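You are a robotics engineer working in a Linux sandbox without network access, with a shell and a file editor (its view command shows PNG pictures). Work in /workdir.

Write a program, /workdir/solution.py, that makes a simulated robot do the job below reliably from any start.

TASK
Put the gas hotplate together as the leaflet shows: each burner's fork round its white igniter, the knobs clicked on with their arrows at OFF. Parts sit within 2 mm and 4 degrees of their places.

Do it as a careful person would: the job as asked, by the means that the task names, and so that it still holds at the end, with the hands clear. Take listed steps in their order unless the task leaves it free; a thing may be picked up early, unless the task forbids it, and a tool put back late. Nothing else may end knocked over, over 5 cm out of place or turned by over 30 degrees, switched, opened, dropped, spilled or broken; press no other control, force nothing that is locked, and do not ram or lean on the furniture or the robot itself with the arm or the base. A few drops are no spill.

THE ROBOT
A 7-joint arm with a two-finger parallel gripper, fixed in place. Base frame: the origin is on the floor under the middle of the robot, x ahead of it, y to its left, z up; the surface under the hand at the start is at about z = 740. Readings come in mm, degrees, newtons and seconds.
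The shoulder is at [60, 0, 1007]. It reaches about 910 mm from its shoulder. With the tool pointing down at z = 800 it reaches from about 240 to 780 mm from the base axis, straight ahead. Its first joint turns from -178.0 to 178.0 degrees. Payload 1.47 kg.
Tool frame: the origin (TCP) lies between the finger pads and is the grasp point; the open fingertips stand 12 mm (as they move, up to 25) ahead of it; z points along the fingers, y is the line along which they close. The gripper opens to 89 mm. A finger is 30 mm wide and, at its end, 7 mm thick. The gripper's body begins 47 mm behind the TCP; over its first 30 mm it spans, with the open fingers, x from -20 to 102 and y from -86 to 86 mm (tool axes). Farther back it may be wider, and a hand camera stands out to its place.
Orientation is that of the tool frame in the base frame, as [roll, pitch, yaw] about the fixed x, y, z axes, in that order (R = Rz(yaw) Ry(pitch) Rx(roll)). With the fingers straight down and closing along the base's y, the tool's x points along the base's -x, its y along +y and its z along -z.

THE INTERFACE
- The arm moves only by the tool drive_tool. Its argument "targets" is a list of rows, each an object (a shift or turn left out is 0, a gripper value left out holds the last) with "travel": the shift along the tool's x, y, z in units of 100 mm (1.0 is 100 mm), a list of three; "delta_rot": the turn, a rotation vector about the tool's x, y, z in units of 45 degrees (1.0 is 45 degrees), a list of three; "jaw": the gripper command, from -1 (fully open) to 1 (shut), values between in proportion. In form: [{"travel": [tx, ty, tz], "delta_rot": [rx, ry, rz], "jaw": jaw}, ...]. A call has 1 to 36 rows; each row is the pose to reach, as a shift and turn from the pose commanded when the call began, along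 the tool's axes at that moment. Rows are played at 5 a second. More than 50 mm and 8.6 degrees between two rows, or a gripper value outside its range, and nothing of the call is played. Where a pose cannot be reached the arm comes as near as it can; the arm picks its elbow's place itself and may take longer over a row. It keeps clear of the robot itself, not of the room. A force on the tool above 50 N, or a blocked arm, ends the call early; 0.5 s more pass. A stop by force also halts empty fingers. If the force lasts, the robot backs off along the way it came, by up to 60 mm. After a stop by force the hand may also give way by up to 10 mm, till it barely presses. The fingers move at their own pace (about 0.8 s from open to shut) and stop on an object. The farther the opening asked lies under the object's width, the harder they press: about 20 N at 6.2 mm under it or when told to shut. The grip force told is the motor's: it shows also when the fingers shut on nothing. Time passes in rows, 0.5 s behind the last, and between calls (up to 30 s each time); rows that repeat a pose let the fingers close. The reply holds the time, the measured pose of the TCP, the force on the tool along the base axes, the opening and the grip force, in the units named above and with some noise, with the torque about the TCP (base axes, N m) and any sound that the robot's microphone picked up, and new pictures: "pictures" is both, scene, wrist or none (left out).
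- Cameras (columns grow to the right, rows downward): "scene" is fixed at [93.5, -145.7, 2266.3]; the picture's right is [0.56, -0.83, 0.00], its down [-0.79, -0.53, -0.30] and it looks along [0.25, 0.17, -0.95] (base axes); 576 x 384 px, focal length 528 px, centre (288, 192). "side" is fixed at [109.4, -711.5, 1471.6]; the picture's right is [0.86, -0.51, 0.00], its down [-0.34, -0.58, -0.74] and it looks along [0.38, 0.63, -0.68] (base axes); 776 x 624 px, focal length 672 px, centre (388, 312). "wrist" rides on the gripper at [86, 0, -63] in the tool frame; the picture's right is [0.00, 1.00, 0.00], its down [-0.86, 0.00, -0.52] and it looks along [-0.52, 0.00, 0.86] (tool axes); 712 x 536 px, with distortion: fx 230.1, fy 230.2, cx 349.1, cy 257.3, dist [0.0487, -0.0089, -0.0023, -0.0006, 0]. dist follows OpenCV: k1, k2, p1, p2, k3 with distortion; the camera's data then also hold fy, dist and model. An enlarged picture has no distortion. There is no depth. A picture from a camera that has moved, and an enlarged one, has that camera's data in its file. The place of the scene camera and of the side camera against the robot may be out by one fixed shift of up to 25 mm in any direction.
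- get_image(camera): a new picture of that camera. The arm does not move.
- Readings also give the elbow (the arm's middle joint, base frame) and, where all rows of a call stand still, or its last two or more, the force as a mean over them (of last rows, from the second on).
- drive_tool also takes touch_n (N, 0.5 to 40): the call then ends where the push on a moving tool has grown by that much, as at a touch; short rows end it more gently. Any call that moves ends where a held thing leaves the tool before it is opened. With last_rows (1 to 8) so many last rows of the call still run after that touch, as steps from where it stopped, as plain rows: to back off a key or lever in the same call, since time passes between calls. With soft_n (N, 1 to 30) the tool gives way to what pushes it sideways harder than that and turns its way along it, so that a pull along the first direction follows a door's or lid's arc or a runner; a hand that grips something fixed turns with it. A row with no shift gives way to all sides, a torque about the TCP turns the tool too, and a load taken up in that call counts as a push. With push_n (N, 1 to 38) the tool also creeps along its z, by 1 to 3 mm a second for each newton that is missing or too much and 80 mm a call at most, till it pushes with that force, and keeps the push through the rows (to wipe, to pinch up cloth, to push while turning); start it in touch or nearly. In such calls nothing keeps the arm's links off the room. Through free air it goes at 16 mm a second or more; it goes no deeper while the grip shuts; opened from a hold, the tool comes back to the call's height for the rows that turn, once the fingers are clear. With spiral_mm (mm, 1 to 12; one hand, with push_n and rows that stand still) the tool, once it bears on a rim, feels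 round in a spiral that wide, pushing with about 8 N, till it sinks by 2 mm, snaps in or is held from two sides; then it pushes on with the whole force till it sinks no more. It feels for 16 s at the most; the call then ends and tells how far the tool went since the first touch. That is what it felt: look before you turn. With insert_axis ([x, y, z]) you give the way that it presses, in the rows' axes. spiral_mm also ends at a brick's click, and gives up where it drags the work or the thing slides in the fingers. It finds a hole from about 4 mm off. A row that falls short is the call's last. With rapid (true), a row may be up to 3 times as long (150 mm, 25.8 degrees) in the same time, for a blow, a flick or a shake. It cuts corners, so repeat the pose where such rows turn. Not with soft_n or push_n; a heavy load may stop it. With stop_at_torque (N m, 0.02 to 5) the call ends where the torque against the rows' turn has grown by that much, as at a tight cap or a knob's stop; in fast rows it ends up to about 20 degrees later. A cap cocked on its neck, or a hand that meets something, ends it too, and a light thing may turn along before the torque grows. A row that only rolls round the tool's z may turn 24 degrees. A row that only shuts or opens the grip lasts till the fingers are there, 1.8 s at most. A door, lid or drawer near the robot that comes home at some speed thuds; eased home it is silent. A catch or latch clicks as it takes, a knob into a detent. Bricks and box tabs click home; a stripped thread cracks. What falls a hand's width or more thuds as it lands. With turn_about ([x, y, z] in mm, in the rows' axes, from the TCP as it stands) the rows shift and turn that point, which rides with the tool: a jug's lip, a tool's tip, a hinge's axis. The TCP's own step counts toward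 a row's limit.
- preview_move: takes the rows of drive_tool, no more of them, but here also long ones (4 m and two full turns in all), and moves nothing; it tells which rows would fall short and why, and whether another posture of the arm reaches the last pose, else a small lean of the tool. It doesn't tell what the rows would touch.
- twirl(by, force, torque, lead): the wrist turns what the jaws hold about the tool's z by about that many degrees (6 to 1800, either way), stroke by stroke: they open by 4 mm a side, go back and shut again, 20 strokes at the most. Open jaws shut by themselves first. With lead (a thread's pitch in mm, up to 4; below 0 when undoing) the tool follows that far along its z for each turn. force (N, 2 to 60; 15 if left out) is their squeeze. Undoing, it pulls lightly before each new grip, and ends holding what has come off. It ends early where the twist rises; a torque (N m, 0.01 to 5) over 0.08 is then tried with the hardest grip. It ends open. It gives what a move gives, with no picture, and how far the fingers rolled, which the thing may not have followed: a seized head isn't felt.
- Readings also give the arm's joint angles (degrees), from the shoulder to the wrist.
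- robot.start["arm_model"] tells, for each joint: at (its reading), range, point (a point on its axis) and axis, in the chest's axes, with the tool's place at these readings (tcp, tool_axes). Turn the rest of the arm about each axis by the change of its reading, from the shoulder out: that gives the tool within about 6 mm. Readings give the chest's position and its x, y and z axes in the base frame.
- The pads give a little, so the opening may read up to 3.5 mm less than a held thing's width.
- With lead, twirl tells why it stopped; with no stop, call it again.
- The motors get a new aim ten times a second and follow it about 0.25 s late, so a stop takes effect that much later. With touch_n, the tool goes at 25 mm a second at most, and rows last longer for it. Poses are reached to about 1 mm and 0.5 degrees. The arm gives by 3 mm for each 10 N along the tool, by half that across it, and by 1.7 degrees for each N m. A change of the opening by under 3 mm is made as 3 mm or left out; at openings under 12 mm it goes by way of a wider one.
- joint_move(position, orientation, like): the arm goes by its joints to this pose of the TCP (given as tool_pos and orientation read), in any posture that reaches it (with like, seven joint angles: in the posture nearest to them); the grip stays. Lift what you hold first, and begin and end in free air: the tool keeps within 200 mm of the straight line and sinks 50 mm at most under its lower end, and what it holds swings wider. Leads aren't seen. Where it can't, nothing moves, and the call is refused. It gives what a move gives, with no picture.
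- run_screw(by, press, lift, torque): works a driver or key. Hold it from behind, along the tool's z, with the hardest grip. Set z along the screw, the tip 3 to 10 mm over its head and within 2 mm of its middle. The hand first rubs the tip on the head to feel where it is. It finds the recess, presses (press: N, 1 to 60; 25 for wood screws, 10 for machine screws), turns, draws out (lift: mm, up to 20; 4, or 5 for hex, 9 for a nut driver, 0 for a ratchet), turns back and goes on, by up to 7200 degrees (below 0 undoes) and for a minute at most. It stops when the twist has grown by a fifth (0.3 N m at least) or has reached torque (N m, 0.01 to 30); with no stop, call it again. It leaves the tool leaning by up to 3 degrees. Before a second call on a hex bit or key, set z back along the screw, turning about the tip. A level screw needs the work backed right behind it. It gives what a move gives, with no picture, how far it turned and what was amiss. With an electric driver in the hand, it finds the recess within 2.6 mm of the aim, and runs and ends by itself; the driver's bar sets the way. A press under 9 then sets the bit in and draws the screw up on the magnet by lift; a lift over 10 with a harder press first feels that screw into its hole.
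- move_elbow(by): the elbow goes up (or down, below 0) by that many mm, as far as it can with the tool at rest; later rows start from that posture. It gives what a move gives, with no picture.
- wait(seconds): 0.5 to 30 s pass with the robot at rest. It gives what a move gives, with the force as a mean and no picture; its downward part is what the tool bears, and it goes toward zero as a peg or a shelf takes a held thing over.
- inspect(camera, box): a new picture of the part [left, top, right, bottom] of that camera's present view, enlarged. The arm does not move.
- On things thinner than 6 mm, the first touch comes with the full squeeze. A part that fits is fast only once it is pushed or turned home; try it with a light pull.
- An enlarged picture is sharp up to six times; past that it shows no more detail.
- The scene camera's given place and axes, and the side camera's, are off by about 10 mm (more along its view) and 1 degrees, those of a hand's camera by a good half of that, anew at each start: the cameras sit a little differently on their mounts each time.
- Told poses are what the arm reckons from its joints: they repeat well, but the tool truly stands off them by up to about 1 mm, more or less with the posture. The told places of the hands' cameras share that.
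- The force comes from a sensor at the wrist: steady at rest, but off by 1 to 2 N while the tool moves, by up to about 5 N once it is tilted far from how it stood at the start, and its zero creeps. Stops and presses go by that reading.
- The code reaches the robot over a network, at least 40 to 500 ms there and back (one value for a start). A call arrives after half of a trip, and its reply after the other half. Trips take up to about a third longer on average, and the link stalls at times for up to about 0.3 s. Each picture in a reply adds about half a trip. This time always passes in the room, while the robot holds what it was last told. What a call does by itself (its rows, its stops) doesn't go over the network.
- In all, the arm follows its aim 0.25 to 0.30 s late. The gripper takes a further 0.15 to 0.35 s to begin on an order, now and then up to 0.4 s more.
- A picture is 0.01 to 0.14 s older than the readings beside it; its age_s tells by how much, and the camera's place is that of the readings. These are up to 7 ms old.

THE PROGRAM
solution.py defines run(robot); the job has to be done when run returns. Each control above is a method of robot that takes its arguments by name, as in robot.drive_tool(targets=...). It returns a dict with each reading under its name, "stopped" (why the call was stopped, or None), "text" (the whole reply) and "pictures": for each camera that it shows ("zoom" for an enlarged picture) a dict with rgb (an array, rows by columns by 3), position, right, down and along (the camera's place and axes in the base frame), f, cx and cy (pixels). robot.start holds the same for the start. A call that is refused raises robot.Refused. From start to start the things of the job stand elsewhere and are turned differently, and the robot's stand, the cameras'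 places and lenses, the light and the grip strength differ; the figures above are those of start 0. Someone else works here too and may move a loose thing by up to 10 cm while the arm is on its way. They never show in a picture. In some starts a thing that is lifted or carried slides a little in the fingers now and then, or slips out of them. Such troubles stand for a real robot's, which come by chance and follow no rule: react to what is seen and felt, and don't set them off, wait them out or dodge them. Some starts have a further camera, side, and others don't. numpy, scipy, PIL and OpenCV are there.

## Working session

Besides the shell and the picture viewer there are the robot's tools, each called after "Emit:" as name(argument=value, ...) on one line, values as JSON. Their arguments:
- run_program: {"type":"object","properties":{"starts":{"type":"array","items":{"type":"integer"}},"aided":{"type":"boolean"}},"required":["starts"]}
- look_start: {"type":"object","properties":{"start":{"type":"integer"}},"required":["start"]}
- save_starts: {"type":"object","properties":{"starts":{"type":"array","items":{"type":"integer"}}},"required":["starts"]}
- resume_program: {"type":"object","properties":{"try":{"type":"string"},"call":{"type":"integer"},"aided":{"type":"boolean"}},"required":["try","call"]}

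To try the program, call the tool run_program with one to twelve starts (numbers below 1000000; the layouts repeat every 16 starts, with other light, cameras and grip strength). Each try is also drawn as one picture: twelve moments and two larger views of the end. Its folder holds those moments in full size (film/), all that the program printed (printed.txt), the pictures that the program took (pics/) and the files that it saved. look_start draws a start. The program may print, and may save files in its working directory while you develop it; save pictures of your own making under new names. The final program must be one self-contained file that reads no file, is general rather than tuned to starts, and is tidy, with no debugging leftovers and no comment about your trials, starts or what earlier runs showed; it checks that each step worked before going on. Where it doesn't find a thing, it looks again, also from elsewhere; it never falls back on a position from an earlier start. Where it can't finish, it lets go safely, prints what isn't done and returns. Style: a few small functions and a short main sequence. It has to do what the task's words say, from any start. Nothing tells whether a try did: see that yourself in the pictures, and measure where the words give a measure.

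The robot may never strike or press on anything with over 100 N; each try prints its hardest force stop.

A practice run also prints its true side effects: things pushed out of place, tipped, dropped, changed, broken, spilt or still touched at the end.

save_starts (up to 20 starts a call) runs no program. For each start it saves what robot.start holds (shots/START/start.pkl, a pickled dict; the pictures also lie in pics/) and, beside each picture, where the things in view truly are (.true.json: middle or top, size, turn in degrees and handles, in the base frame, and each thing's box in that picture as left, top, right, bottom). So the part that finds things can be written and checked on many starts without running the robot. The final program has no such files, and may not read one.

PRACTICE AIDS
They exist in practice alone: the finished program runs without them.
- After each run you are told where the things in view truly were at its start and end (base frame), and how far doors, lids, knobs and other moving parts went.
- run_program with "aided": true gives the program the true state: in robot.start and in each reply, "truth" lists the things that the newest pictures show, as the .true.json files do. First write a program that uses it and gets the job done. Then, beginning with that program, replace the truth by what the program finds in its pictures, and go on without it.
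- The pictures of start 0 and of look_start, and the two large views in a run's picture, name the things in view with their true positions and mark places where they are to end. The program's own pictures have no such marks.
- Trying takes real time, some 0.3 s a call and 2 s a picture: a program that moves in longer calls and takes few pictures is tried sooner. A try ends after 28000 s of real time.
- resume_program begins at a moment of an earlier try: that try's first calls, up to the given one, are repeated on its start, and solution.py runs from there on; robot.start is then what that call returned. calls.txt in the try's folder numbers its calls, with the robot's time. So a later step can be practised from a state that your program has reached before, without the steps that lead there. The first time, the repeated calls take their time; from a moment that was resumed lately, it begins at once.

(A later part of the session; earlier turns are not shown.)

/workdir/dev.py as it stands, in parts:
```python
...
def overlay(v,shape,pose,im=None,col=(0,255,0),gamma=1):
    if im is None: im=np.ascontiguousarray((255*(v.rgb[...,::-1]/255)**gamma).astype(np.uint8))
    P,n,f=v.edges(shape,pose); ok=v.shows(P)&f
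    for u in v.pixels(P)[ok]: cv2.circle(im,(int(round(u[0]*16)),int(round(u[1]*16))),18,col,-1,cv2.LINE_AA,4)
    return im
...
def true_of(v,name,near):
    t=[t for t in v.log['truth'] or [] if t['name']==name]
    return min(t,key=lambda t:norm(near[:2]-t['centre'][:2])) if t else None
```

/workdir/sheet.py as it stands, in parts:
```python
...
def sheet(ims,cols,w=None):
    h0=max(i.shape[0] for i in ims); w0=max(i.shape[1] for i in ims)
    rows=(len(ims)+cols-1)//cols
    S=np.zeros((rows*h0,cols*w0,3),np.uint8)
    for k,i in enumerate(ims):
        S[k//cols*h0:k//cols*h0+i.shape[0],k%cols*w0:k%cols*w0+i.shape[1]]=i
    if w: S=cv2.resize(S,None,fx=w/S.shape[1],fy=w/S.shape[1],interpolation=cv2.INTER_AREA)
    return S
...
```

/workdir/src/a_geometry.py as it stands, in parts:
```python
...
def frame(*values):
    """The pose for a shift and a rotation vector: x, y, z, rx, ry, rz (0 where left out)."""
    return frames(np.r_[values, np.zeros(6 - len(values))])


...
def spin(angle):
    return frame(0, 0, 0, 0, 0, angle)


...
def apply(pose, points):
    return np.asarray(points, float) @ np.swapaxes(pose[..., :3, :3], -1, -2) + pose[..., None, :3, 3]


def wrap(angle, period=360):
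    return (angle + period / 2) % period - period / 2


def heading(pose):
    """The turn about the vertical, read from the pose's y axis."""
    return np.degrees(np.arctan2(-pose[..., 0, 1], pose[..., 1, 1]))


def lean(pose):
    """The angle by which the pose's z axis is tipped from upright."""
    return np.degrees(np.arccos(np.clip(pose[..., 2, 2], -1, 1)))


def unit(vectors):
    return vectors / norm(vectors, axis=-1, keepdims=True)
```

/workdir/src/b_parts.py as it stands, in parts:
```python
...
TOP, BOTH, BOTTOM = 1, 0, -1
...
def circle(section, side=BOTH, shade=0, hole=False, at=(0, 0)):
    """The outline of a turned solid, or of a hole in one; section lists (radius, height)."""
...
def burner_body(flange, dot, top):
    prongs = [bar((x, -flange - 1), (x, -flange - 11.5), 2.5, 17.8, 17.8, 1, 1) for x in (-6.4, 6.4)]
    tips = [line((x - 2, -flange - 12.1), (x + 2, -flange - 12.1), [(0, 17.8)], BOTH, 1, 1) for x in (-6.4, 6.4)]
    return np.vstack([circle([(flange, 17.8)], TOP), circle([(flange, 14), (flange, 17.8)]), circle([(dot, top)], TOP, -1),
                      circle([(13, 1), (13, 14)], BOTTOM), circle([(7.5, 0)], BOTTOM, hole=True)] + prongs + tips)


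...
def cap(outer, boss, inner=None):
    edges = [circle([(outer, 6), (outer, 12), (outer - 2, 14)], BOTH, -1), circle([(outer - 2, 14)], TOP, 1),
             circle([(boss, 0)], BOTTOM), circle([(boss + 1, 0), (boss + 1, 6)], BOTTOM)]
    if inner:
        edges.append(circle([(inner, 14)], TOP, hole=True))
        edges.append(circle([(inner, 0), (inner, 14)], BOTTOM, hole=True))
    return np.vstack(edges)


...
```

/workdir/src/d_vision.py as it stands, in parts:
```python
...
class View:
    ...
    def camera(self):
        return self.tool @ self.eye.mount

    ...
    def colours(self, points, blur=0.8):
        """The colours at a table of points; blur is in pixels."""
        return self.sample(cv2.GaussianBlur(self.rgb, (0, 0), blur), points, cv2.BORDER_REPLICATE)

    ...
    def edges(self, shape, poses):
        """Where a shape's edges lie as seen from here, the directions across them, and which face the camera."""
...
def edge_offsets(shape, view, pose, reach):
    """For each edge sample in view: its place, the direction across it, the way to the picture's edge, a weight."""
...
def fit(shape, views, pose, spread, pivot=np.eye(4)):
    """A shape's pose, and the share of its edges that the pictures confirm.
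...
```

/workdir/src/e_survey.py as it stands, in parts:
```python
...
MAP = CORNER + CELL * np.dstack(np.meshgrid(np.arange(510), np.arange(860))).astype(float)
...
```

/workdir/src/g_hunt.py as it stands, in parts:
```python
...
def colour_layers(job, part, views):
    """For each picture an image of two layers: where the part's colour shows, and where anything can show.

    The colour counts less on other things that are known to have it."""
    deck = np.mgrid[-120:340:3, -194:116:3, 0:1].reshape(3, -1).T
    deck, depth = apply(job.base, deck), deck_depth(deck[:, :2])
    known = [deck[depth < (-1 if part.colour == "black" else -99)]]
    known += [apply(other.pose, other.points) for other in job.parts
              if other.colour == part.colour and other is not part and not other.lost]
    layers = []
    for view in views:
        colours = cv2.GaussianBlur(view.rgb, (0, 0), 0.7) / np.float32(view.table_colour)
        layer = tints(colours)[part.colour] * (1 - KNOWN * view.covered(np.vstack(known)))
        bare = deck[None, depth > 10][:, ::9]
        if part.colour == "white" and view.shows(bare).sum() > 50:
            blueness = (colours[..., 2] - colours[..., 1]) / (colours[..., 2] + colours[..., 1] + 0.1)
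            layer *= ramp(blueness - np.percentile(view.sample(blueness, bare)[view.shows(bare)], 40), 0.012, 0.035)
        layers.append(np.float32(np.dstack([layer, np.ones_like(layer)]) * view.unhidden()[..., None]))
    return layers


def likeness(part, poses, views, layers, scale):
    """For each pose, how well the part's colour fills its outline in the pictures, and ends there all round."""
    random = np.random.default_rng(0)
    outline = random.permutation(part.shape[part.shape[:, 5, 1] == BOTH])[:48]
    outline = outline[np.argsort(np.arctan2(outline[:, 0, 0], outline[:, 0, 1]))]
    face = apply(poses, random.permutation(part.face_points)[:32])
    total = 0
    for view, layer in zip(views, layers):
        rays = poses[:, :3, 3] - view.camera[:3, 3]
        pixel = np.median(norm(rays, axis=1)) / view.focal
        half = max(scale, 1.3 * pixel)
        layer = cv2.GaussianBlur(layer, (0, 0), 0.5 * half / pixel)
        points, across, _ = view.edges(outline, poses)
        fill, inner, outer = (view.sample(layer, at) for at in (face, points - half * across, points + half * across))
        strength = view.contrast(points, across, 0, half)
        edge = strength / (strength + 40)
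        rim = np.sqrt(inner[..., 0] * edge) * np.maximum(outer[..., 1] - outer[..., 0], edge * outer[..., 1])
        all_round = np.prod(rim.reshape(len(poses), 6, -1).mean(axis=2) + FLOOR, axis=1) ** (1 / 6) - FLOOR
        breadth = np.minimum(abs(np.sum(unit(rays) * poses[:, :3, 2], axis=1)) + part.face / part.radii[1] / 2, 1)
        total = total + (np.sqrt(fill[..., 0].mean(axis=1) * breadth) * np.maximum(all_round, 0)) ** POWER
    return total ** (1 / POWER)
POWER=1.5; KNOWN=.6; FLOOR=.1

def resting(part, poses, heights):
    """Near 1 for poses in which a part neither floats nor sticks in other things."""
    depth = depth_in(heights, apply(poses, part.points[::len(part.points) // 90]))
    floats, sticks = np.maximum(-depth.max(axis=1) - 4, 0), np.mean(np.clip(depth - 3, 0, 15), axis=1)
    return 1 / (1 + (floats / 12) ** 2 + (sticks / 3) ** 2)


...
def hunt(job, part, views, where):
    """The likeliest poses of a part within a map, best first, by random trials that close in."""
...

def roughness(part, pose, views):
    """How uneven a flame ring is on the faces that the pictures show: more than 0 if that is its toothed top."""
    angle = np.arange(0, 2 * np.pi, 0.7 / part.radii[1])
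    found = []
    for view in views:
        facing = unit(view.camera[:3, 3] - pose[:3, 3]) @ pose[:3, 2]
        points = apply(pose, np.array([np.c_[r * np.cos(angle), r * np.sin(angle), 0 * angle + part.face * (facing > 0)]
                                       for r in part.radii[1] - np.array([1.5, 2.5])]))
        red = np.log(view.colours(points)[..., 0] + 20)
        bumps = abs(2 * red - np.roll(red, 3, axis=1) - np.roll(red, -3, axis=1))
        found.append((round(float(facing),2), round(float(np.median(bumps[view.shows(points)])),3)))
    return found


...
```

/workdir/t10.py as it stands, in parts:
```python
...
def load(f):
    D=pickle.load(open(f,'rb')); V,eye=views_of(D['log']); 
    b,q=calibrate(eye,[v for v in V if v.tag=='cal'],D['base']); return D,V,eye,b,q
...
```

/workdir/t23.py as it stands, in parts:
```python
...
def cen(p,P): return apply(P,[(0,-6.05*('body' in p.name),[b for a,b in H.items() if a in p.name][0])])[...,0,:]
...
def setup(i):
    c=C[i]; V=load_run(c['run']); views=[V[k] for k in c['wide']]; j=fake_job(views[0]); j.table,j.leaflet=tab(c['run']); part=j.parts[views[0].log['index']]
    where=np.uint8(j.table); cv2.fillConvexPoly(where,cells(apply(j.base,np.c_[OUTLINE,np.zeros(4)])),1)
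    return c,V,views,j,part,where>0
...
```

```bash
cd /workdir && cat dev.py mkcases.py t21.py t23.py t26.py t27.py build.sh rec.sh lg.sh; cat dbg/log.py dbg/drop.py
```

```text
import glob,json,pickle,cv2,numpy as np,types,sys
from sheet import sheet
S=types.ModuleType('S'); sys.modules['S']=S
exec(''.join(open(f).read() for f in sorted(glob.glob('/workdir/src/[a-y]*.py'))),S.__dict__)
globals().update({k:v for k,v in S.__dict__.items() if not k.startswith('__')})
class FakeArm: width=88.7
class FakeEye:
    def __init__(s,told,mount=None): s.told_mount=told; s.mount=told if mount is None else mount; s.arm=FakeArm()
def eye_of(start):
    a=FakeArm(); S.Arm.note(a,start); return FakeEye(inv(a.pose)@told_pose(start['pictures']['wrist']))
def overlay(v,shape,pose,im=None,col=(0,255,0),gamma=1):
    if im is None: im=np.ascontiguousarray((255*(v.rgb[...,::-1]/255)**gamma).astype(np.uint8))
    P,n,f=v.edges(shape,pose); ok=v.shows(P)&f
    for u in v.pixels(P)[ok]: cv2.circle(im,(int(round(u[0]*16)),int(round(u[1]*16))),18,col,-1,cv2.LINE_AA,4)
    return im
def txt(im,t,y=22):
    cv2.putText(im,t,(4,y),0,.7,(0,0,0),4); cv2.putText(im,t,(4,y),0,.7,(0,255,255),1); return im
np.set_printoptions(precision=2,suppress=True,linewidth=170)
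PARTS={p.name:p for p in leaflet_parts()}
class LazyView(View):
    @property
    def rgb(s):
        if s.key not in _cache:
            if len(_cache)>16: _cache.pop(next(iter(_cache)))
            _cache[s.key]=cv2.imdecode(s.log['jpg'],1).astype(np.float32)
        return _cache[s.key]
_cache={}
import functools
@functools.lru_cache(2)
def load_run(d):
    L=pickle.load(open(glob.glob(f'/workdir/runs/{d}*/log.pkl')[0],'rb')); out=[]
    eye=FakeEye(L[0]['told'],L[-1]['mount'])
    for k,l in enumerate(L):
        v=LazyView.__new__(LazyView); v.key=(d,k); v.focal=l['focal']; v.centre=l['centre']; v.tool=l['tool']; v.width=l['width']; v.eye=eye
        v.table_colour=l.get('table_colour',np.array([70.,95,130])); v.log=l; v.tag=l['tag']; v.part=PARTS.get(l['part']); v.base=l['base']; v.fits=l['fits']; v.n=k; v.fit=l.get('chosen') or (max(l['fits'],key=lambda f:f['q']) if l['fits'] else None); out.append(v)
    return out
def show(V,ids,cols=4,w=2000,gamma=.8,out='v/a.png'):
    ims=[]
    for k in ids:
        v=V[k]; im=np.ascontiguousarray((255*(v.rgb[...,::-1]/255)**gamma).astype(np.uint8))
        if v.fit:
            sh=S.FITTING_EDGES if v.fit['n']==len(S.FITTING_EDGES) else v.part.shape if v.part is not None else None
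            if sh is not None: overlay(v,sh,v.fit['pose'],im)
        ims.append(txt(im,'%d %s %s'%(k,v.tag,'%.2f'%v.fit['q'] if v.fit else '')))
    cv2.imwrite(out,sheet(ims,cols,w))

def fake_job(v):
    j=Job.__new__(Job); j.parts=leaflet_parts(); j.base=v.base; j.floor=v.base[2,3]-DECK; j.leaflet=np.zeros(MAP.shape[:2]); j.table=np.ones(MAP.shape[:2],np.uint8); j.load=None; j.eye=v.eye; j.random=np.random.default_rng(0)
    for p,(pose,done,lost) in zip(j.parts,v.log.get('parts') or []): p.pose,p.done,p.lost=pose,done,lost
    return j
def true_of(v,name,near):
    t=[t for t in v.log['truth'] or [] if t['name']==name]
    return min(t,key=lambda t:norm(near[:2]-t['centre'][:2])) if t else None
from dev import *
import sys
cases=[]
for d in sorted(sum([glob.glob(f'runs/{r}_*') for r in sys.argv[1:]],[])):
    run=d[5:]; V=load_run(run); seen=[]
    k=0
    while k<len(V):
        v=V[k]
        if v.tag=='find_nearby' and k+2<len(V) and V[k+2].tag=='find_nearby':
            wide=V[k:k+3]; close=[w for w in V[k+3:k+6] if w.tag=='find_nearby']; k+=3+len(close)
            j=fake_job(v); part=j.parts[v.log['index']]
            T=[t for w in wide for t in w.log['truth'] or [] if t['name']==part.name]
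            if 'knob' in part.name: T=[t for t in T if all(o is part or o.name!=part.name or o.pose is None or norm(o.pose[:2,3]-t['centre'][:2])>12 for o in j.parts)]
            t=T[0] if T else None
            if t is None: print(run,v.n,part.name,'not in view'); continue
            if any(n==part.name and norm(np.subtract(c,t['centre']))<3 for n,c in seen): continue
            seen.append((part.name,t['centre']))
            flip=[w for w in V[k:k+22] if w.tag=='flipped' and w.part.name==part.name][:3]
            if flip: close=flip
            ok=len(close)==3 and all(np.all(abs(w.pixels(np.array([t['centre']]))[0]-(356,268))<(200,170)) for w in close)
            cases.append(dict(run=run,wide=[w.n for w in wide],close=[w.n for w in close] if ok else None,truth=t))
        else: k+=1
pickle.dump(cases,open('cases.pkl','wb')); print(len(cases),sum(c['close'] is not None for c in cases))
# regression: refit all routine measurements of a run with the present shapes
from dev import *
import collections,sys
Q=collections.defaultdict(list); H={'drip':7,'large burner body':15.6,'small burner body':14.5,'crown':10.5,'flame ring':8.5,'disc':7,'cap':7,'grate':33.8,'knob':13.6}
for d in sorted(glob.glob('runs/017*'))[2:]:
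    V=load_run(d[5:])
    for v in V:
        if v.tag in('measure','measure_load') and v.fits and (len(sys.argv)<2 or any(a in v.part.name for a in sys.argv[1:])):
            f=v.fits[0]; p=v.part
            pose,q=fit(p.shape,[v],f['prior'],np.array(f['spread']),f['pivot'])
            h=[b for a,b in H.items() if a in p.name][0]; cen=lambda P:apply(P,[(0,-6.05*('body' in p.name),h)])[0]
            t=true_of(v,p.name,pose[:3,3])
            if t is None or t['tilt']>5: continue
            kind='load' if v.tag!='measure' else 'seat' if f['spread'][2]==1.5 else 'table'
            Q[p.name,kind].append((f['q'],q,norm((cen(f['pose'])-t['centre'])[:2]),norm((cen(pose)-t['centre'])[:2]),abs(cen(pose)-t['centre'])[2],lean(pose)))
for k,q in Q.items(): q=np.array(q); print('%-20s %-5s'%k,'q old %.2f-%.2f new %.2f-%.2f'%(q[:,0].min(),q[:,0].max(),q[:,1].min(),q[:,1].max()),'err old %.1f/%.1f new %.1f/%.1f z %.1f lean %.1f'%(q[:,2].mean(),q[:,2].max(),q[:,3].mean(),q[:,3].max(),q[:,4].max(),q[:,5].max()))
from dev import *
import sys,time
from multiprocessing import Pool
cv2.setNumThreads(1)
C=pickle.load(open('cases.pkl','rb'))
H={'drip':7,'large burner body':15.6,'small burner body':14.5,'crown':10.5,'flame ring':8.5,'disc':7,'cap':7,'grate':33.8,'knob':13.6}
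def cen(p,P): return apply(P,[(0,-6.05*('body' in p.name),[b for a,b in H.items() if a in p.name][0])])[...,0,:]
@functools.lru_cache(2)
def tab(run):
    V=load_run(run); return table_and_leaflet(V[:5],V[-1].base)
def setup(i):
    c=C[i]; V=load_run(c['run']); views=[V[k] for k in c['wide']]; j=fake_job(views[0]); j.table,j.leaflet=tab(c['run']); part=j.parts[views[0].log['index']]
    where=np.uint8(j.table); cv2.fillConvexPoly(where,cells(apply(j.base,np.c_[OUTLINE,np.zeros(4)])),1)
    return c,V,views,j,part,where>0
def one(i):
    c,V,views,j,part,where=setup(i); t0=time.time(); t=c['truth']
    P,s=hunt(j,part,views,where); d=norm(cen(part,P)-t['centre'],axis=1); ok=np.flatnonzero(d<part.radii[1]*.3+8)
    k=ok[0] if len(ok) else -1; wrong=np.flatnonzero(d>part.radii[1]*.3+8)
    return i,k,'%d %s tilt %d rank %d d %.0f lean %.0f s %.2f wrong %.2f  %.0fs'%(i,part.name,t['tilt'],k,d[k],lean(P[k]),s[k],s[wrong[0]] if len(wrong) else 0,time.time()-t0),abs(min(lean(P[k]),180-lean(P[k]))-min(t['tilt'],180-t['tilt'])),d[k]
if __name__=='__main__':
    ids=[int(a) for a in sys.argv[1:]] or range(len(C))
    with Pool(2) as p:
        R=p.map(one,ids,chunksize=4)
    for i,k,m,dt,d in R:
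        if k!=0 or dt>12 or d>7 or len(sys.argv)>1: print(m)
    print('first',sum(r[1]==0 for r in R),'of',len(R))
from t23 import *
def one(i):
    c,V,views,j,part,where=setup(i); t0=time.time(); t=c['truth']; views=[V[k] for k in c['close']]
    where=where&(norm(MAP-t['centre'][:2],axis=-1)<part.radii[1]+50)
    P,q,l,r=identify(j,part,views,where); d=norm(cen(part,P)-t['centre'],axis=1); sc=q*np.sqrt(l*r); k=sc.argmax()
    opp=np.flatnonzero(P[:,:3,2]@P[k,:3,2]<0); o=opp[sc[opp].argmax()]
    good=d[k]<3.5 and abs(lean(P[k])-t['tilt'])<8
    m='%s %d %s tilt %d | d %.1f lean %.0f q %.2f l %.2f r %.2f | opp d %.1f q %.2f l %.2f r %.2f %.0fs'%('ok ' if good else 'BAD',i,part.name,t['tilt'],d[k],lean(P[k]),q[k],l[k],r[k],d[o],q[o],l[o],r[o],time.time()-t0)
    if part.colour=='brass': m+=' '+str(roughness(part,P[k],views))
    return good,m,sc[o]/sc[k],q[k],l[k],part.colour
if __name__=='__main__':
    ids=[int(a) for a in sys.argv[1:]] or [i for i,c in enumerate(C) if c['close']]
    with Pool(2) as p: R=p.map(one,ids,chunksize=4)
    for g,m,ratio,q,l,col in R:
        if not g or ratio>.85 or q<.55 or l<.5 or col=='brass' or len(sys.argv)>1: print(m)
    print(sum(r[0] for r in R),len(R))
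from t23 import *
for i in (5,22,58,85,24,43,80,40,6):
    c=C[i]; V=load_run(c['run']); views=[V[k] for k in c['close']]; j=fake_job(views[0]); part=PARTS[c['truth']['name']]; pose=views[-1].fit['pose'] if i!=6 else frame(669.9,109.3,740)
    a=np.radians(np.arange(0,360,.5)); out=[]
    for dr in (0,1,2):
        P=apply(pose,np.c_[(part.radii[1]-dr)*np.cos(a),(part.radii[1]-dr)*np.sin(a),0*a+part.face])[None]
        F=np.array([abs(np.fft.rfft(np.log(v.colours(P)[0,:,0]+20)))/360 for v in views]).mean(0); k=8+F[8:60].argmax(); out.append((int(k),round(float(F[k]),3)))
    print(i,part.name,out)
ims=[]
for d in ('017_start103','017_start110'):
    V=load_run(d)
    for v in V:
        if v.tag=='measure_load' and 'cap' in v.part.name:
            sh=np.vstack([circle([(35,14)],hole=True),circle([(35,0)],hole=True),circle([(35,6)],hole=True)]); im=overlay(v,sh[::3],v.fit['pose'],gamma=.5); ims.append(im)
cv2.imwrite('v/a.png',sheet(ims,2,1600))
#!/bin/bash
cd /workdir; cat src/[a-y]*.py "$@" > solution.py; python -m py_compile solution.py && wc -l solution.py
#!/bin/bash
for d in runs/$1*; do echo "--- $d"; grep -E "^==|DROP|REFOUND|TRUE|!!|SKIP|seated" $d/log.txt | grep -v "on purpose" | sed -E -e 's/ +/ /g' -e 's/REFOUND (#[0-9]+) \[[^]]*\]/F\1/' -e 's/DROP at \[[^]]*\]/D/' -e 's/TRUE \(\[([0-9-]+)\.0, ([0-9-]+)\.0, ([0-9]+)\.0\], ([0-9]+)\)/T(\1,\2,\3 \4)/' -e 's/ seated True.*/ OK/' -e 's/ seated False/ BAD/' -e 's/the arm did not get to its goal: //' -e 's/; the commanded.*//' -e 's/SKIPPED.*/SKIP/' -e 's/the (large|small|inner|black|red) [a-z]+( (ring|body|crown|disc|cap|knob))? //' -e 's/stopped in row/@/' | tr -d '\n' | sed 's/==/\n/g' | cut -c1-${2:-330}; done
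#!/bin/bash
# lg.sh RUNDIR_PREFIX 'from' 'to'
awk "/$2/{f=1} f{print} f&&/$3/&&!/$2/{exit}" runs/$1*/log.txt | sed -e 's/ J \[[^]]*\]//' -e 's/  */ /g' -e "s/'//g" | cut -c1-${4:-230}


import pickle, traceback
np.set_printoptions(precision=1,suppress=True,linewidth=200)
_G=globals(); _L=[]; _T=[]; _J=[None]; _ctx=['']
def _say(*a): _T.append(' '.join(str(x) for x in a))
def _wrap(name,after=None,tag=True):
    if name not in _G: return
    f=_G[name]
    def g(*a,**k):
        old=_ctx[0]
        if tag: _ctx[0]=name
        try: r=f(*a,**k)
        except Trouble as t:
            if not hasattr(t,'said'): t.said=1; _say('!!',name,t)
            raise
        finally: _ctx[0]=old
        if after: after(r,*a,**k)
        return r
    _G[name]=g
_look=Eye.look
class _Spy:
    def __init__(s,r): s.r=r; s.last={}
    def __getattr__(s,k): return getattr(s.r,k)
    def inspect(s,**k):
        s.last=s.r.inspect(**k); return s.last
def _true(pose,name):
    t=[t for t in _L[-1]['truth'] or [] if t['name']==name]
    if not t: return None,None
    h={'drip':7,'large burner body':15.6,'small burner body':14.5,'crown':10.5,'flame ring':8.5,'disc':7,'cap':7,'grate':33.8,'knob':13.6}
    c=apply(pose,[(0,-6.05*('body' in name),[v for k,v in h.items() if k in name][0])])[0]
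    return min(t,key=lambda t:norm(c-t['centre'])),c
def _truth(pose,name):
    t,c=_true(pose,name); tilt=np.degrees(np.arccos(np.clip(pose[2,2],-1,1)))
    if not t: return 'tilt %.0f'%tilt
    return 'ERR %s tilt %.0f/%s'%(c-t['centre'],tilt,t.get('tilt'))+(' yaw %.1f'%wrap(heading(pose)-t['yaw'],90) if any(k in name for k in('body','knob','grate')) else '')
def look(self,points=None):
    v=_look(self,points); v.n=len(_L); j=_J[0]
    _L.append(dict(tag=_ctx[0],jpg=cv2.imencode('.png',v.rgb.astype(np.uint8))[1],focal=v.focal,centre=v.centre,tool=v.tool,width=v.width,told=self.told_mount,mount=self.mount,fits=[],truth=self.robot.last.get('truth'),time=self.robot.last.get('time'),
       base=j.base if j else None,part=_J[1] if len(_J)>1 else None,table_colour=v.table_colour,parts=[(p.pose,p.done,p.lost) for p in j.parts] if j else None,index=_J[2] if j else None,held=j.held if j else None))
    return v
Eye.look=look
_fit=fit
def fit(shape,views,pose,spread,pivot=np.eye(4)):
    r=_fit(shape,views,pose,spread,pivot); _L[views[-1].n]['fits'].append(dict(prior=pose,pose=r[0],q=r[1],spread=spread,pivot=pivot,n=len(shape))); return r
def _best(pose):
    f=min(_L[-1]['fits'],key=lambda f:norm(f['pose']-pose)); _L[-1]['chosen']=f
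    return '#%d q%.2f s%g d%s'%(len(_L)-1,f['q'],max(f['spread'][:5]),values_of(inv(f['prior']@f['pivot'])@f['pose']@f['pivot']))+' '+_truth(pose,_L[-1]['part'])
_play=Arm.play
def play(self,poses,opening=None,**o):
    ok=_play(self,poses,opening,**o); r=self.reply
    extra={k:v for k,v in r.items() if k not in('stopped','text','time','tool_pos','orientation','ft_force','torque','width','gripper_force','joint angles','elbow','chest position','chest axes','pictures','truth')}
    extra={k:v for k,v in extra.items() if not k.startswith(('joints allow','mean','stopped in','stops so'))}
    st=(r['stopped'] or '').replace('stopped in row','@').replace(': the force on the tool changed by as much as was asked',' TOUCH').split('; the commanded')[0]
    _say('   .',_ctx[0],len(poses),{k:v for k,v in o.items() if k!='insert_axis'} or '',opening,'ok' if ok else 'NO',r['tool_pos'],'e',self.pose[:3,3]-poses[-1][:3,3],'F',r['ft_force'],'w',r['width'],'G',r['gripper_force'],'J',np.round(r['joint angles']).astype(int),st,extra or '','t',r['time'])
    return ok
Arm.play=play
_wrap('best_fit',lambda r,p,*a,**k:_say('  fit',_ctx[0],_best(r),r[:3,3]),False)
_wrap('plan',lambda r,j,p,s,*a,**k:_ctx[0]=='put_on' and _say('  plan tilt %.0f roll %.0f -> %.0f cost %.0f'%(lean(r[0]),wrist_roll(s@r[0]),wrist_roll(r[1]@r[0]),r[2])),False)
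_wrap('handy_place',lambda r,j,p:_say('  handy',r[:2,3]-p.pose[:2,3],'%.0f'%wrap(heading(r)-heading(p.pose))))
_wrap('set_down',lambda r,j,p,*a:_say('  down',values_of(inv(p)@j.arm.pose@j.held)))
_wrap('put_on',lambda r,j,p:_say('  seated',is_seated(j,p,1.6),values_of(inv(j.seat(p))@p.pose)))
_wrap('untwist',lambda r,j:_say('  untwist',np.round(j.arm.reply['joint angles']),j.arm.reply['stopped']))
_wrap('find_nearby',lambda r,j,p:_say('  REFOUND #%d'%(len(_L)-1),p.pose[:3,3],_truth(p.pose,p.name)))
_wrap('measure_hotplate',lambda r,j,*a:_say('base',values_of(j.base),values_of(inv(j.eye.told_mount)@j.eye.mount)))
_wrap('find_parts',lambda r,j,*a:_say('found',[None if p.pose is None else p.pose[:2,3].round().astype(int).tolist() for p in j.parts]))
for _n in('travel','pick_up','let_go','press_home','look_over_table','make_handy','measure','measure_turn','measure_load','swing_level','put_back','find_again','turn_over'): _wrap(_n)
_mount=mount
def mount(j,p):
    _J[:]=[j,p.name,j.parts.index(p)]; _say('==',p.name); return _mount(j,p)
_run=run
def run(robot):
    try: _run(_Spy(robot))
    except Exception: print(traceback.format_exc()); _say(traceback.format_exc())
    pickle.dump(_L,open('log.pkl','wb')); open('log.txt','w').write('\n'.join(_T)+'\n')

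# lets each part go once on its way, mostly over or next to the hotplate
class _Skip(Exception): pass
_rng=np.random.default_rng(); _dropped=set()
_travel=travel
def travel(job,goal,opening=None):
    arm=job.arm; part=job.load
    if part is None or part in _dropped or _ctx[0]!='set_down': return _travel(job,goal,opening)
    _dropped.add(part); got=[]
    arm.follow=lambda rows,*a,**k:got.extend(rows) or True
    _travel(job,goal,opening); del arm.follow
    at=apply(inv(job.base),(np.array(got)@job.held)[:,:3,3])[:,:2]
    rim=np.minimum(at-OUTLINE[0],OUTLINE[2]-at).min(axis=1)
    first=int(np.argmax(rim>-part.radii[1]-15)); k=int(_rng.integers(first,len(got)-2))
    if k>30: arm.follow(got[:k-20]); got=got[k-20:]; k=20
    rows=got[:k+3]; steps=values_of(inv(arm.aim)@np.array(rows)); jaw=float(1-2*max(part.width+6,14)/WIDEST)
    T=[{"travel":(s[:3]/100).tolist(),"delta_rot":(s[3:]/45).tolist(),**({'jaw':jaw} if i>=k else {})} for i,s in enumerate(steps)]
    arm.note(arm.robot.drive_tool(targets=T)); arm.aim=arm.pose; arm.width=0
    _say('  DROP at',(got[k]@job.held)[:3,3],'rim %.0f'%rim[min(k,len(rim)-1)])
    raise Trouble('dropped on purpose')
_again=find_again
def find_again(job,part):
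    try: _again(job,part)
    finally:
        t=_true(part.pose,part.name)[0] if part.pose is not None else None
        _say('  TRUE',t and (t['centre'],t['tilt']))
        if t and t['tilt']>45 and 'turn_over' not in _G:
            c=np.array(t['centre']); _ctx[0]='flipped'
            look_at(job,c,c+(part.radii[1]+20)*np.array([(x,y,z) for x in(-1,1) for y in(-1,1) for z in(-.3,.3)]),125,[-65,0,65])
            part.pose=frame(*c); raise _Skip()
_mount2=mount
def mount(j,p):
    try: _mount2(j,p)
    except (_Skip,Trouble) as e: _say('  SKIPPED',p.name,repr(e)); j.load=None
ATTEMPTS=4
```

View /workdir/start0/pics/000_scene.png

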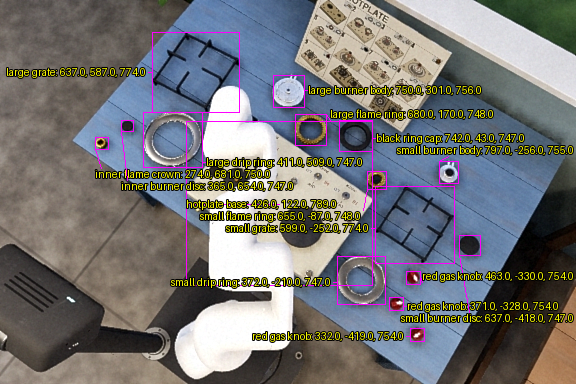

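View /workdir/start0/pics/000_side.png

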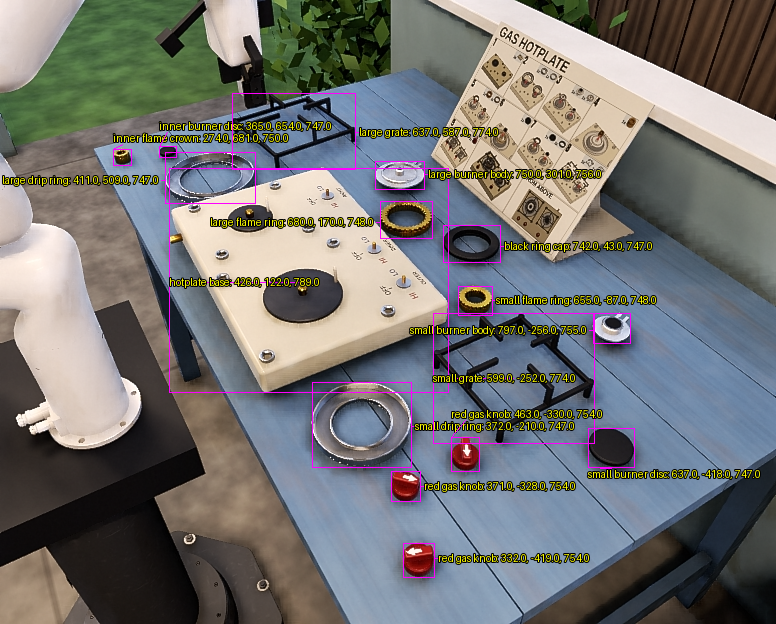

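```bash
cd /workdir && export OMP_NUM_THREADS=1 OPENBLAS_NUM_THREADS=1 && python - <<'E'
import pickle,collections
C=pickle.load(open('cases.pkl','rb'))
D=collections.defaultdict(list)
for i,c in enumerate(C): D[c['truth']['name']].append('%d:%d@%d%s'%(i,c['truth']['tilt'],c['truth']['centre'][2],'' if c['close'] else '*'))
for k,v in D.items(): print(k,' '.join(v))
print(C[0]['truth'])
E
```

```text
large drip ring 0:2@811 18:4@811 33:0@747 34:0@747 53:6@808 79:23@782*
small drip ring 1:29@779 19:4@811 35:0@807 54:5@812
large burner body 2:0@756 3:0@822 20:27@832 36:0@822 55:180@756
small burner body 4:47@823* 21:0@815 37:0@755* 38:47@824 56:0@821* 82:0@755 84:24@821
inner flame crown 5:31@842 22:0@811 39:0@836 57:44@820 58:0@817 70:0@750 85:0@750
large flame ring 6:180@748 23:31@834 40:6@810 41:6@810 59:64@787* 80:0@748 89:0@748
inner burner disc 7:0@747 25:0@847 45:24@750* 61:180@747 71:0@747 72:0@747
black ring cap 8:9@818* 26:45@838* 46:40@833* 62:9@752 63:0@813*
small burner disc 9:0@747* 10:0@826* 27:74@768 47:180@747 64:0@843* 81:0@843* 88:0@843* 90:0@843 92:0@843
large grate 11:20@816 12:19@816 13:19@816 28:2@837 48:24@821 65:0@834 73:0@774 74:0@774 75:0@774 76:0@774 77:0@774 78:27@816
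small grate 14:0@834 29:26@816 49:2@837 66:0@834
red gas knob 15:0@818 16:5@815 17:0@818 30:125@813* 31:0@754 32:6@815 50:90@817* 51:90@817* 52:0@814* 67:0@814 68:0@814 69:6@815 83:0@754 86:0@754* 87:0@754 91:0@754
small flame ring 24:15@821 42:0@816 43:0@815 44:0@815 60:7@812
{'name': 'large drip ring', 'centre': [449.0, 138.0, 811.0], 'size': [178.0, 178.0, 14.0], 'yaw': -119.0, 'tilt': 2, 'foot_top_z': [799.0, 823.0]}
```

```bash
cd /workdir && export OMP_NUM_THREADS=1 OPENBLAS_NUM_THREADS=1 && python - <<'E'
import re
s=open('src/b_parts.py').read()
s=s.replace("""    return np.vstack([circle([(flange, 17.8)], TOP), circle([(flange, 14), (flange, 17.8)]), circle([(dot, top)], TOP, -1),""",
"""    return np.vstack([circle([(flange, 17.8)], TOP), circle([(flange, 14), (flange, 17.8)]), circle([(dot, top)], TOP, -1),""")
s=s.replace("""        edges.append(circle([(inner, 14)], TOP, hole=True))
        edges.append(circle([(inner, 0), (inner, 14)], BOTTOM, hole=True))
""","""        edges.append(circle([(inner, 0), (inner, 14)], hole=True))
""")
open('src/b_parts.py','w').write(s)
s=open('src/g_hunt.py').read()
s=s[:s.index('def roughness')]
s=s.replace("(1 - KNOWN * view","(1 - 0.6 * view").replace("+ FLOOR, axis=1) ** (1 / 6) - FLOOR","+ 0.1, axis=1) ** (1 / 6) - 0.1").replace("** POWER","** 1.5").replace("total ** (1 / POWER)\nPOWER=1.5; KNOWN=.6; FLOOR=.1\n","total ** (1 / 1.5)\n\n")
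s+='''def support(part, views, pose):
    """By how much the edges that the pictures confirm outweigh the others. A flame ring's teeth count as well."""
    _, _, offsets, weights = map(np.concatenate, zip(*[edge_offsets(part.shape, view, pose, 0.8) for view in views]))
    total = np.sum(weights * (abs(offsets) < 0.4) - 0.3)
    view = max(views, key=lambda view: abs(unit(view.camera[:3, 3] - pose[:3, 3]) @ pose[:3, 2]))
    if part.colour == "brass" and (view.camera[:3, 3] - pose[:3, 3]) @ pose[:3, 2] > 0:
        angle, radius = np.radians(np.arange(0, 360, 0.5)), part.radii[1] - 1
        rim = apply(pose, [np.c_[radius * np.cos(angle), radius * np.sin(angle), 0 * angle + part.face]])
        teeth = abs(np.fft.rfft(np.log(view.colours(rim)[0, :, 0] + 20)))[11:60].max() / 360
        total *= np.clip(teeth / 0.06, 0.3, 3)
    return total


def identify(job, part, views, where):
    """A part's pose from close pictures, whichever way up and round it lies, and how sure that is."""
    spread = (2.5, 2.5, 2.5, 6, 6, 8 * bool(part.period))
    waist = frame(0, 0, np.mean(part.shape[part.shape[:, 5, 1] == BOTH, :4, 2]))
    flip = waist @ frame(0, 0, 0, 0, 180) @ inv(waist)
    layers, heights = colour_layers(job, part, views), job.heights(2, [part])

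    def rated(guesses):
        poses, qualities = map(np.array, zip(*[fit(part.shape, views, guess, spread, part.middle) for guess in guesses]))
        ratings = qualities * np.sqrt(likeness(part, poses, views, layers, 1) * resting(part, poses, heights))
        return poses[ratings.argmax()], ratings.max()

    guesses = hunt(job, part, views, where)[0][:4]
    pose, _ = rated([*guesses, *guesses @ flip])
    turns = range(0, 360, 20) if part.period == 360 else [0]
    sides = [rated([pose @ side @ spin(turn) for turn in turns]) for side in (np.eye(4), flip)]
    job.dbg = [(round(lean(p)), round(r, 2), round(support(part, views, p))) for p, r in sides]
    return max(sides, key=lambda found: support(part, views, found[0]))
'''
open('src/g_hunt.py','w').write(s)
E
cat > t26.py <<'E'
from t23 import *
def one(i):
    c,V,views,j,part,where=setup(i); t0=time.time(); t=c['truth']; views=[V[k] for k in c['close']]
    where=where&(norm(MAP-t['centre'][:2],axis=-1)<part.radii[1]+50)
    P,r=identify(j,part,views,where); d=norm(cen(part,P)-t['centre'])
    yaw=wrap(heading(P)-t['yaw'],90) if part.period and t['tilt']<10 else 0
    good=d<3.5 and abs(lean(P)-t['tilt'])<8 and abs(yaw)<5
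    m='%s %d %s tilt %d | d %.1f lean %.0f yaw %.0f r %.2f | %s %.0fs'%('ok ' if good else 'BAD',i,part.name,t['tilt'],d,lean(P),yaw,r,j.dbg,time.time()-t0)
    s=sorted(x[2] for x in j.dbg)
    return good,m,s[0]/s[1],r,P
if __name__=='__main__':
    ids=[int(a) for a in sys.argv[1:]] or [i for i,c in enumerate(C) if c['close']]
    with Pool(2) as p: R=p.map(one,ids,chunksize=4)
    pickle.dump({i:r[-1] for i,r in zip(ids,R)},open('t26.pkl','wb'))
    for g,m,ratio,r,P in R:
        if not g or ratio>.7 or r<.45 or len(sys.argv)>1: print(m)
    print(sum(r[0] for r in R),len(R))
E
time python t26.py
```

```text
ok  18 large drip ring tilt 4 | d 0.9 lean 4 yaw 0 r 0.43 | [(175, np.float64(0.74), 198), (4, np.float64(0.43), 234)] 8s
ok  19 small drip ring tilt 4 | d 1.5 lean 3 yaw 0 r 0.54 | [(176, np.float64(0.83), 235), (3, np.float64(0.54), 294)] 8s
ok  27 small burner disc tilt 74 | d 0.9 lean 75 yaw 0 r 0.42 | [(75, np.float64(0.42), 57), (105, np.float64(0.36), 36)] 6s
ok  33 large drip ring tilt 0 | d 2.5 lean 2 yaw 0 r 0.45 | [(179, np.float64(0.89), 256), (2, np.float64(0.45), 261)] 8s
ok  34 large drip ring tilt 0 | d 1.3 lean 0 yaw 0 r 0.49 | [(179, np.float64(0.92), 262), (0, np.float64(0.49), 317)] 7s
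ok  35 small drip ring tilt 0 | d 1.9 lean 0 yaw 0 r 0.41 | [(178, np.float64(0.56), 218), (0, np.float64(0.41), 376)] 8s
ok  53 large drip ring tilt 6 | d 0.7 lean 5 yaw 0 r 0.50 | [(174, np.float64(0.85), 266), (5, np.float64(0.5), 309)] 10s
ok  54 small drip ring tilt 5 | d 1.7 lean 4 yaw 0 r 0.56 | [(175, np.float64(0.84), 230), (4, np.float64(0.56), 313)] 10s
BAD 55 large burner body tilt 180 | d 4.2 lean 2 yaw 0 r 0.77 | [(2, np.float64(0.77), 294), (179, np.float64(0.64), 190)] 27s
BAD 76 large grate tilt 0 | d 61.1 lean 0 yaw 1 r 0.85 | [(0, np.float64(0.85), 408), (168, np.float64(0.09), -84)] 9s
71 73
real	7m0.729s
user	13m38.862s
sys	0m9.496s
```

```bash
cd /workdir && export OMP_NUM_THREADS=1 OPENBLAS_NUM_THREADS=1 && cat > t28.py <<'E'
from t23 import *
R=pickle.load(open('t26.pkl','rb')); ims=[]
for i in map(int,sys.argv[1:]):
    c,V,views,j,part,where=setup(i); views=[V[k] for k in c['close']]
    print(c['truth'],[true_of(v,part.name,R[i][:3,3]) for v in views][:1],R[i][:3,3])
    for v in views: ims.append(overlay(v,part.shape[::3],R[i],gamma=.9))
cv2.imwrite('v/a.png',sheet(ims,3,2000))
E
python t28.py 55 76 33
```

```text
{'name': 'large burner body', 'centre': [739.0, 218.0, 756.0], 'size': [100.0, 112.0, 32.0], 'yaw': -92.0, 'tilt': 180, 'foot_top_z': [740.0, 772.0]} [{'name': 'large burner body', 'centre': [739.0, 218.0, 756.0], 'size': [100.0, 112.0, 32.0], 'yaw': -92.0, 'tilt': 180, 'foot_top_z': [740.0, 772.0]}] [733.11 218.67 736.1 ]
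{'name': 'large grate', 'centre': [639.0, 463.0, 774.0], 'size': [204.0, 204.0, 68.0], 'yaw': -133.0, 'tilt': 0, 'foot_top_z': [740.0, 808.0]} [{'name': 'large grate', 'centre': [690.0, 428.0, 774.0], 'size': [204.0, 204.0, 68.0], 'yaw': -132.0, 'tilt': 0, 'foot_top_z': [740.0, 808.0]}] [689.25 428.4  739.6 ]
{'name': 'large drip ring', 'centre': [437.0, 375.0, 747.0], 'size': [178.0, 178.0, 14.0], 'yaw': -14.0, 'tilt': 0, 'foot_top_z': [740.0, 754.0]} [{'name': 'large drip ring', 'centre': [437.0, 375.0, 747.0], 'size': [178.0, 178.0, 14.0], 'yaw': -14.0, 'tilt': 0, 'foot_top_z': [740.0, 754.0]}] [438.22 373.57 741.38]
```

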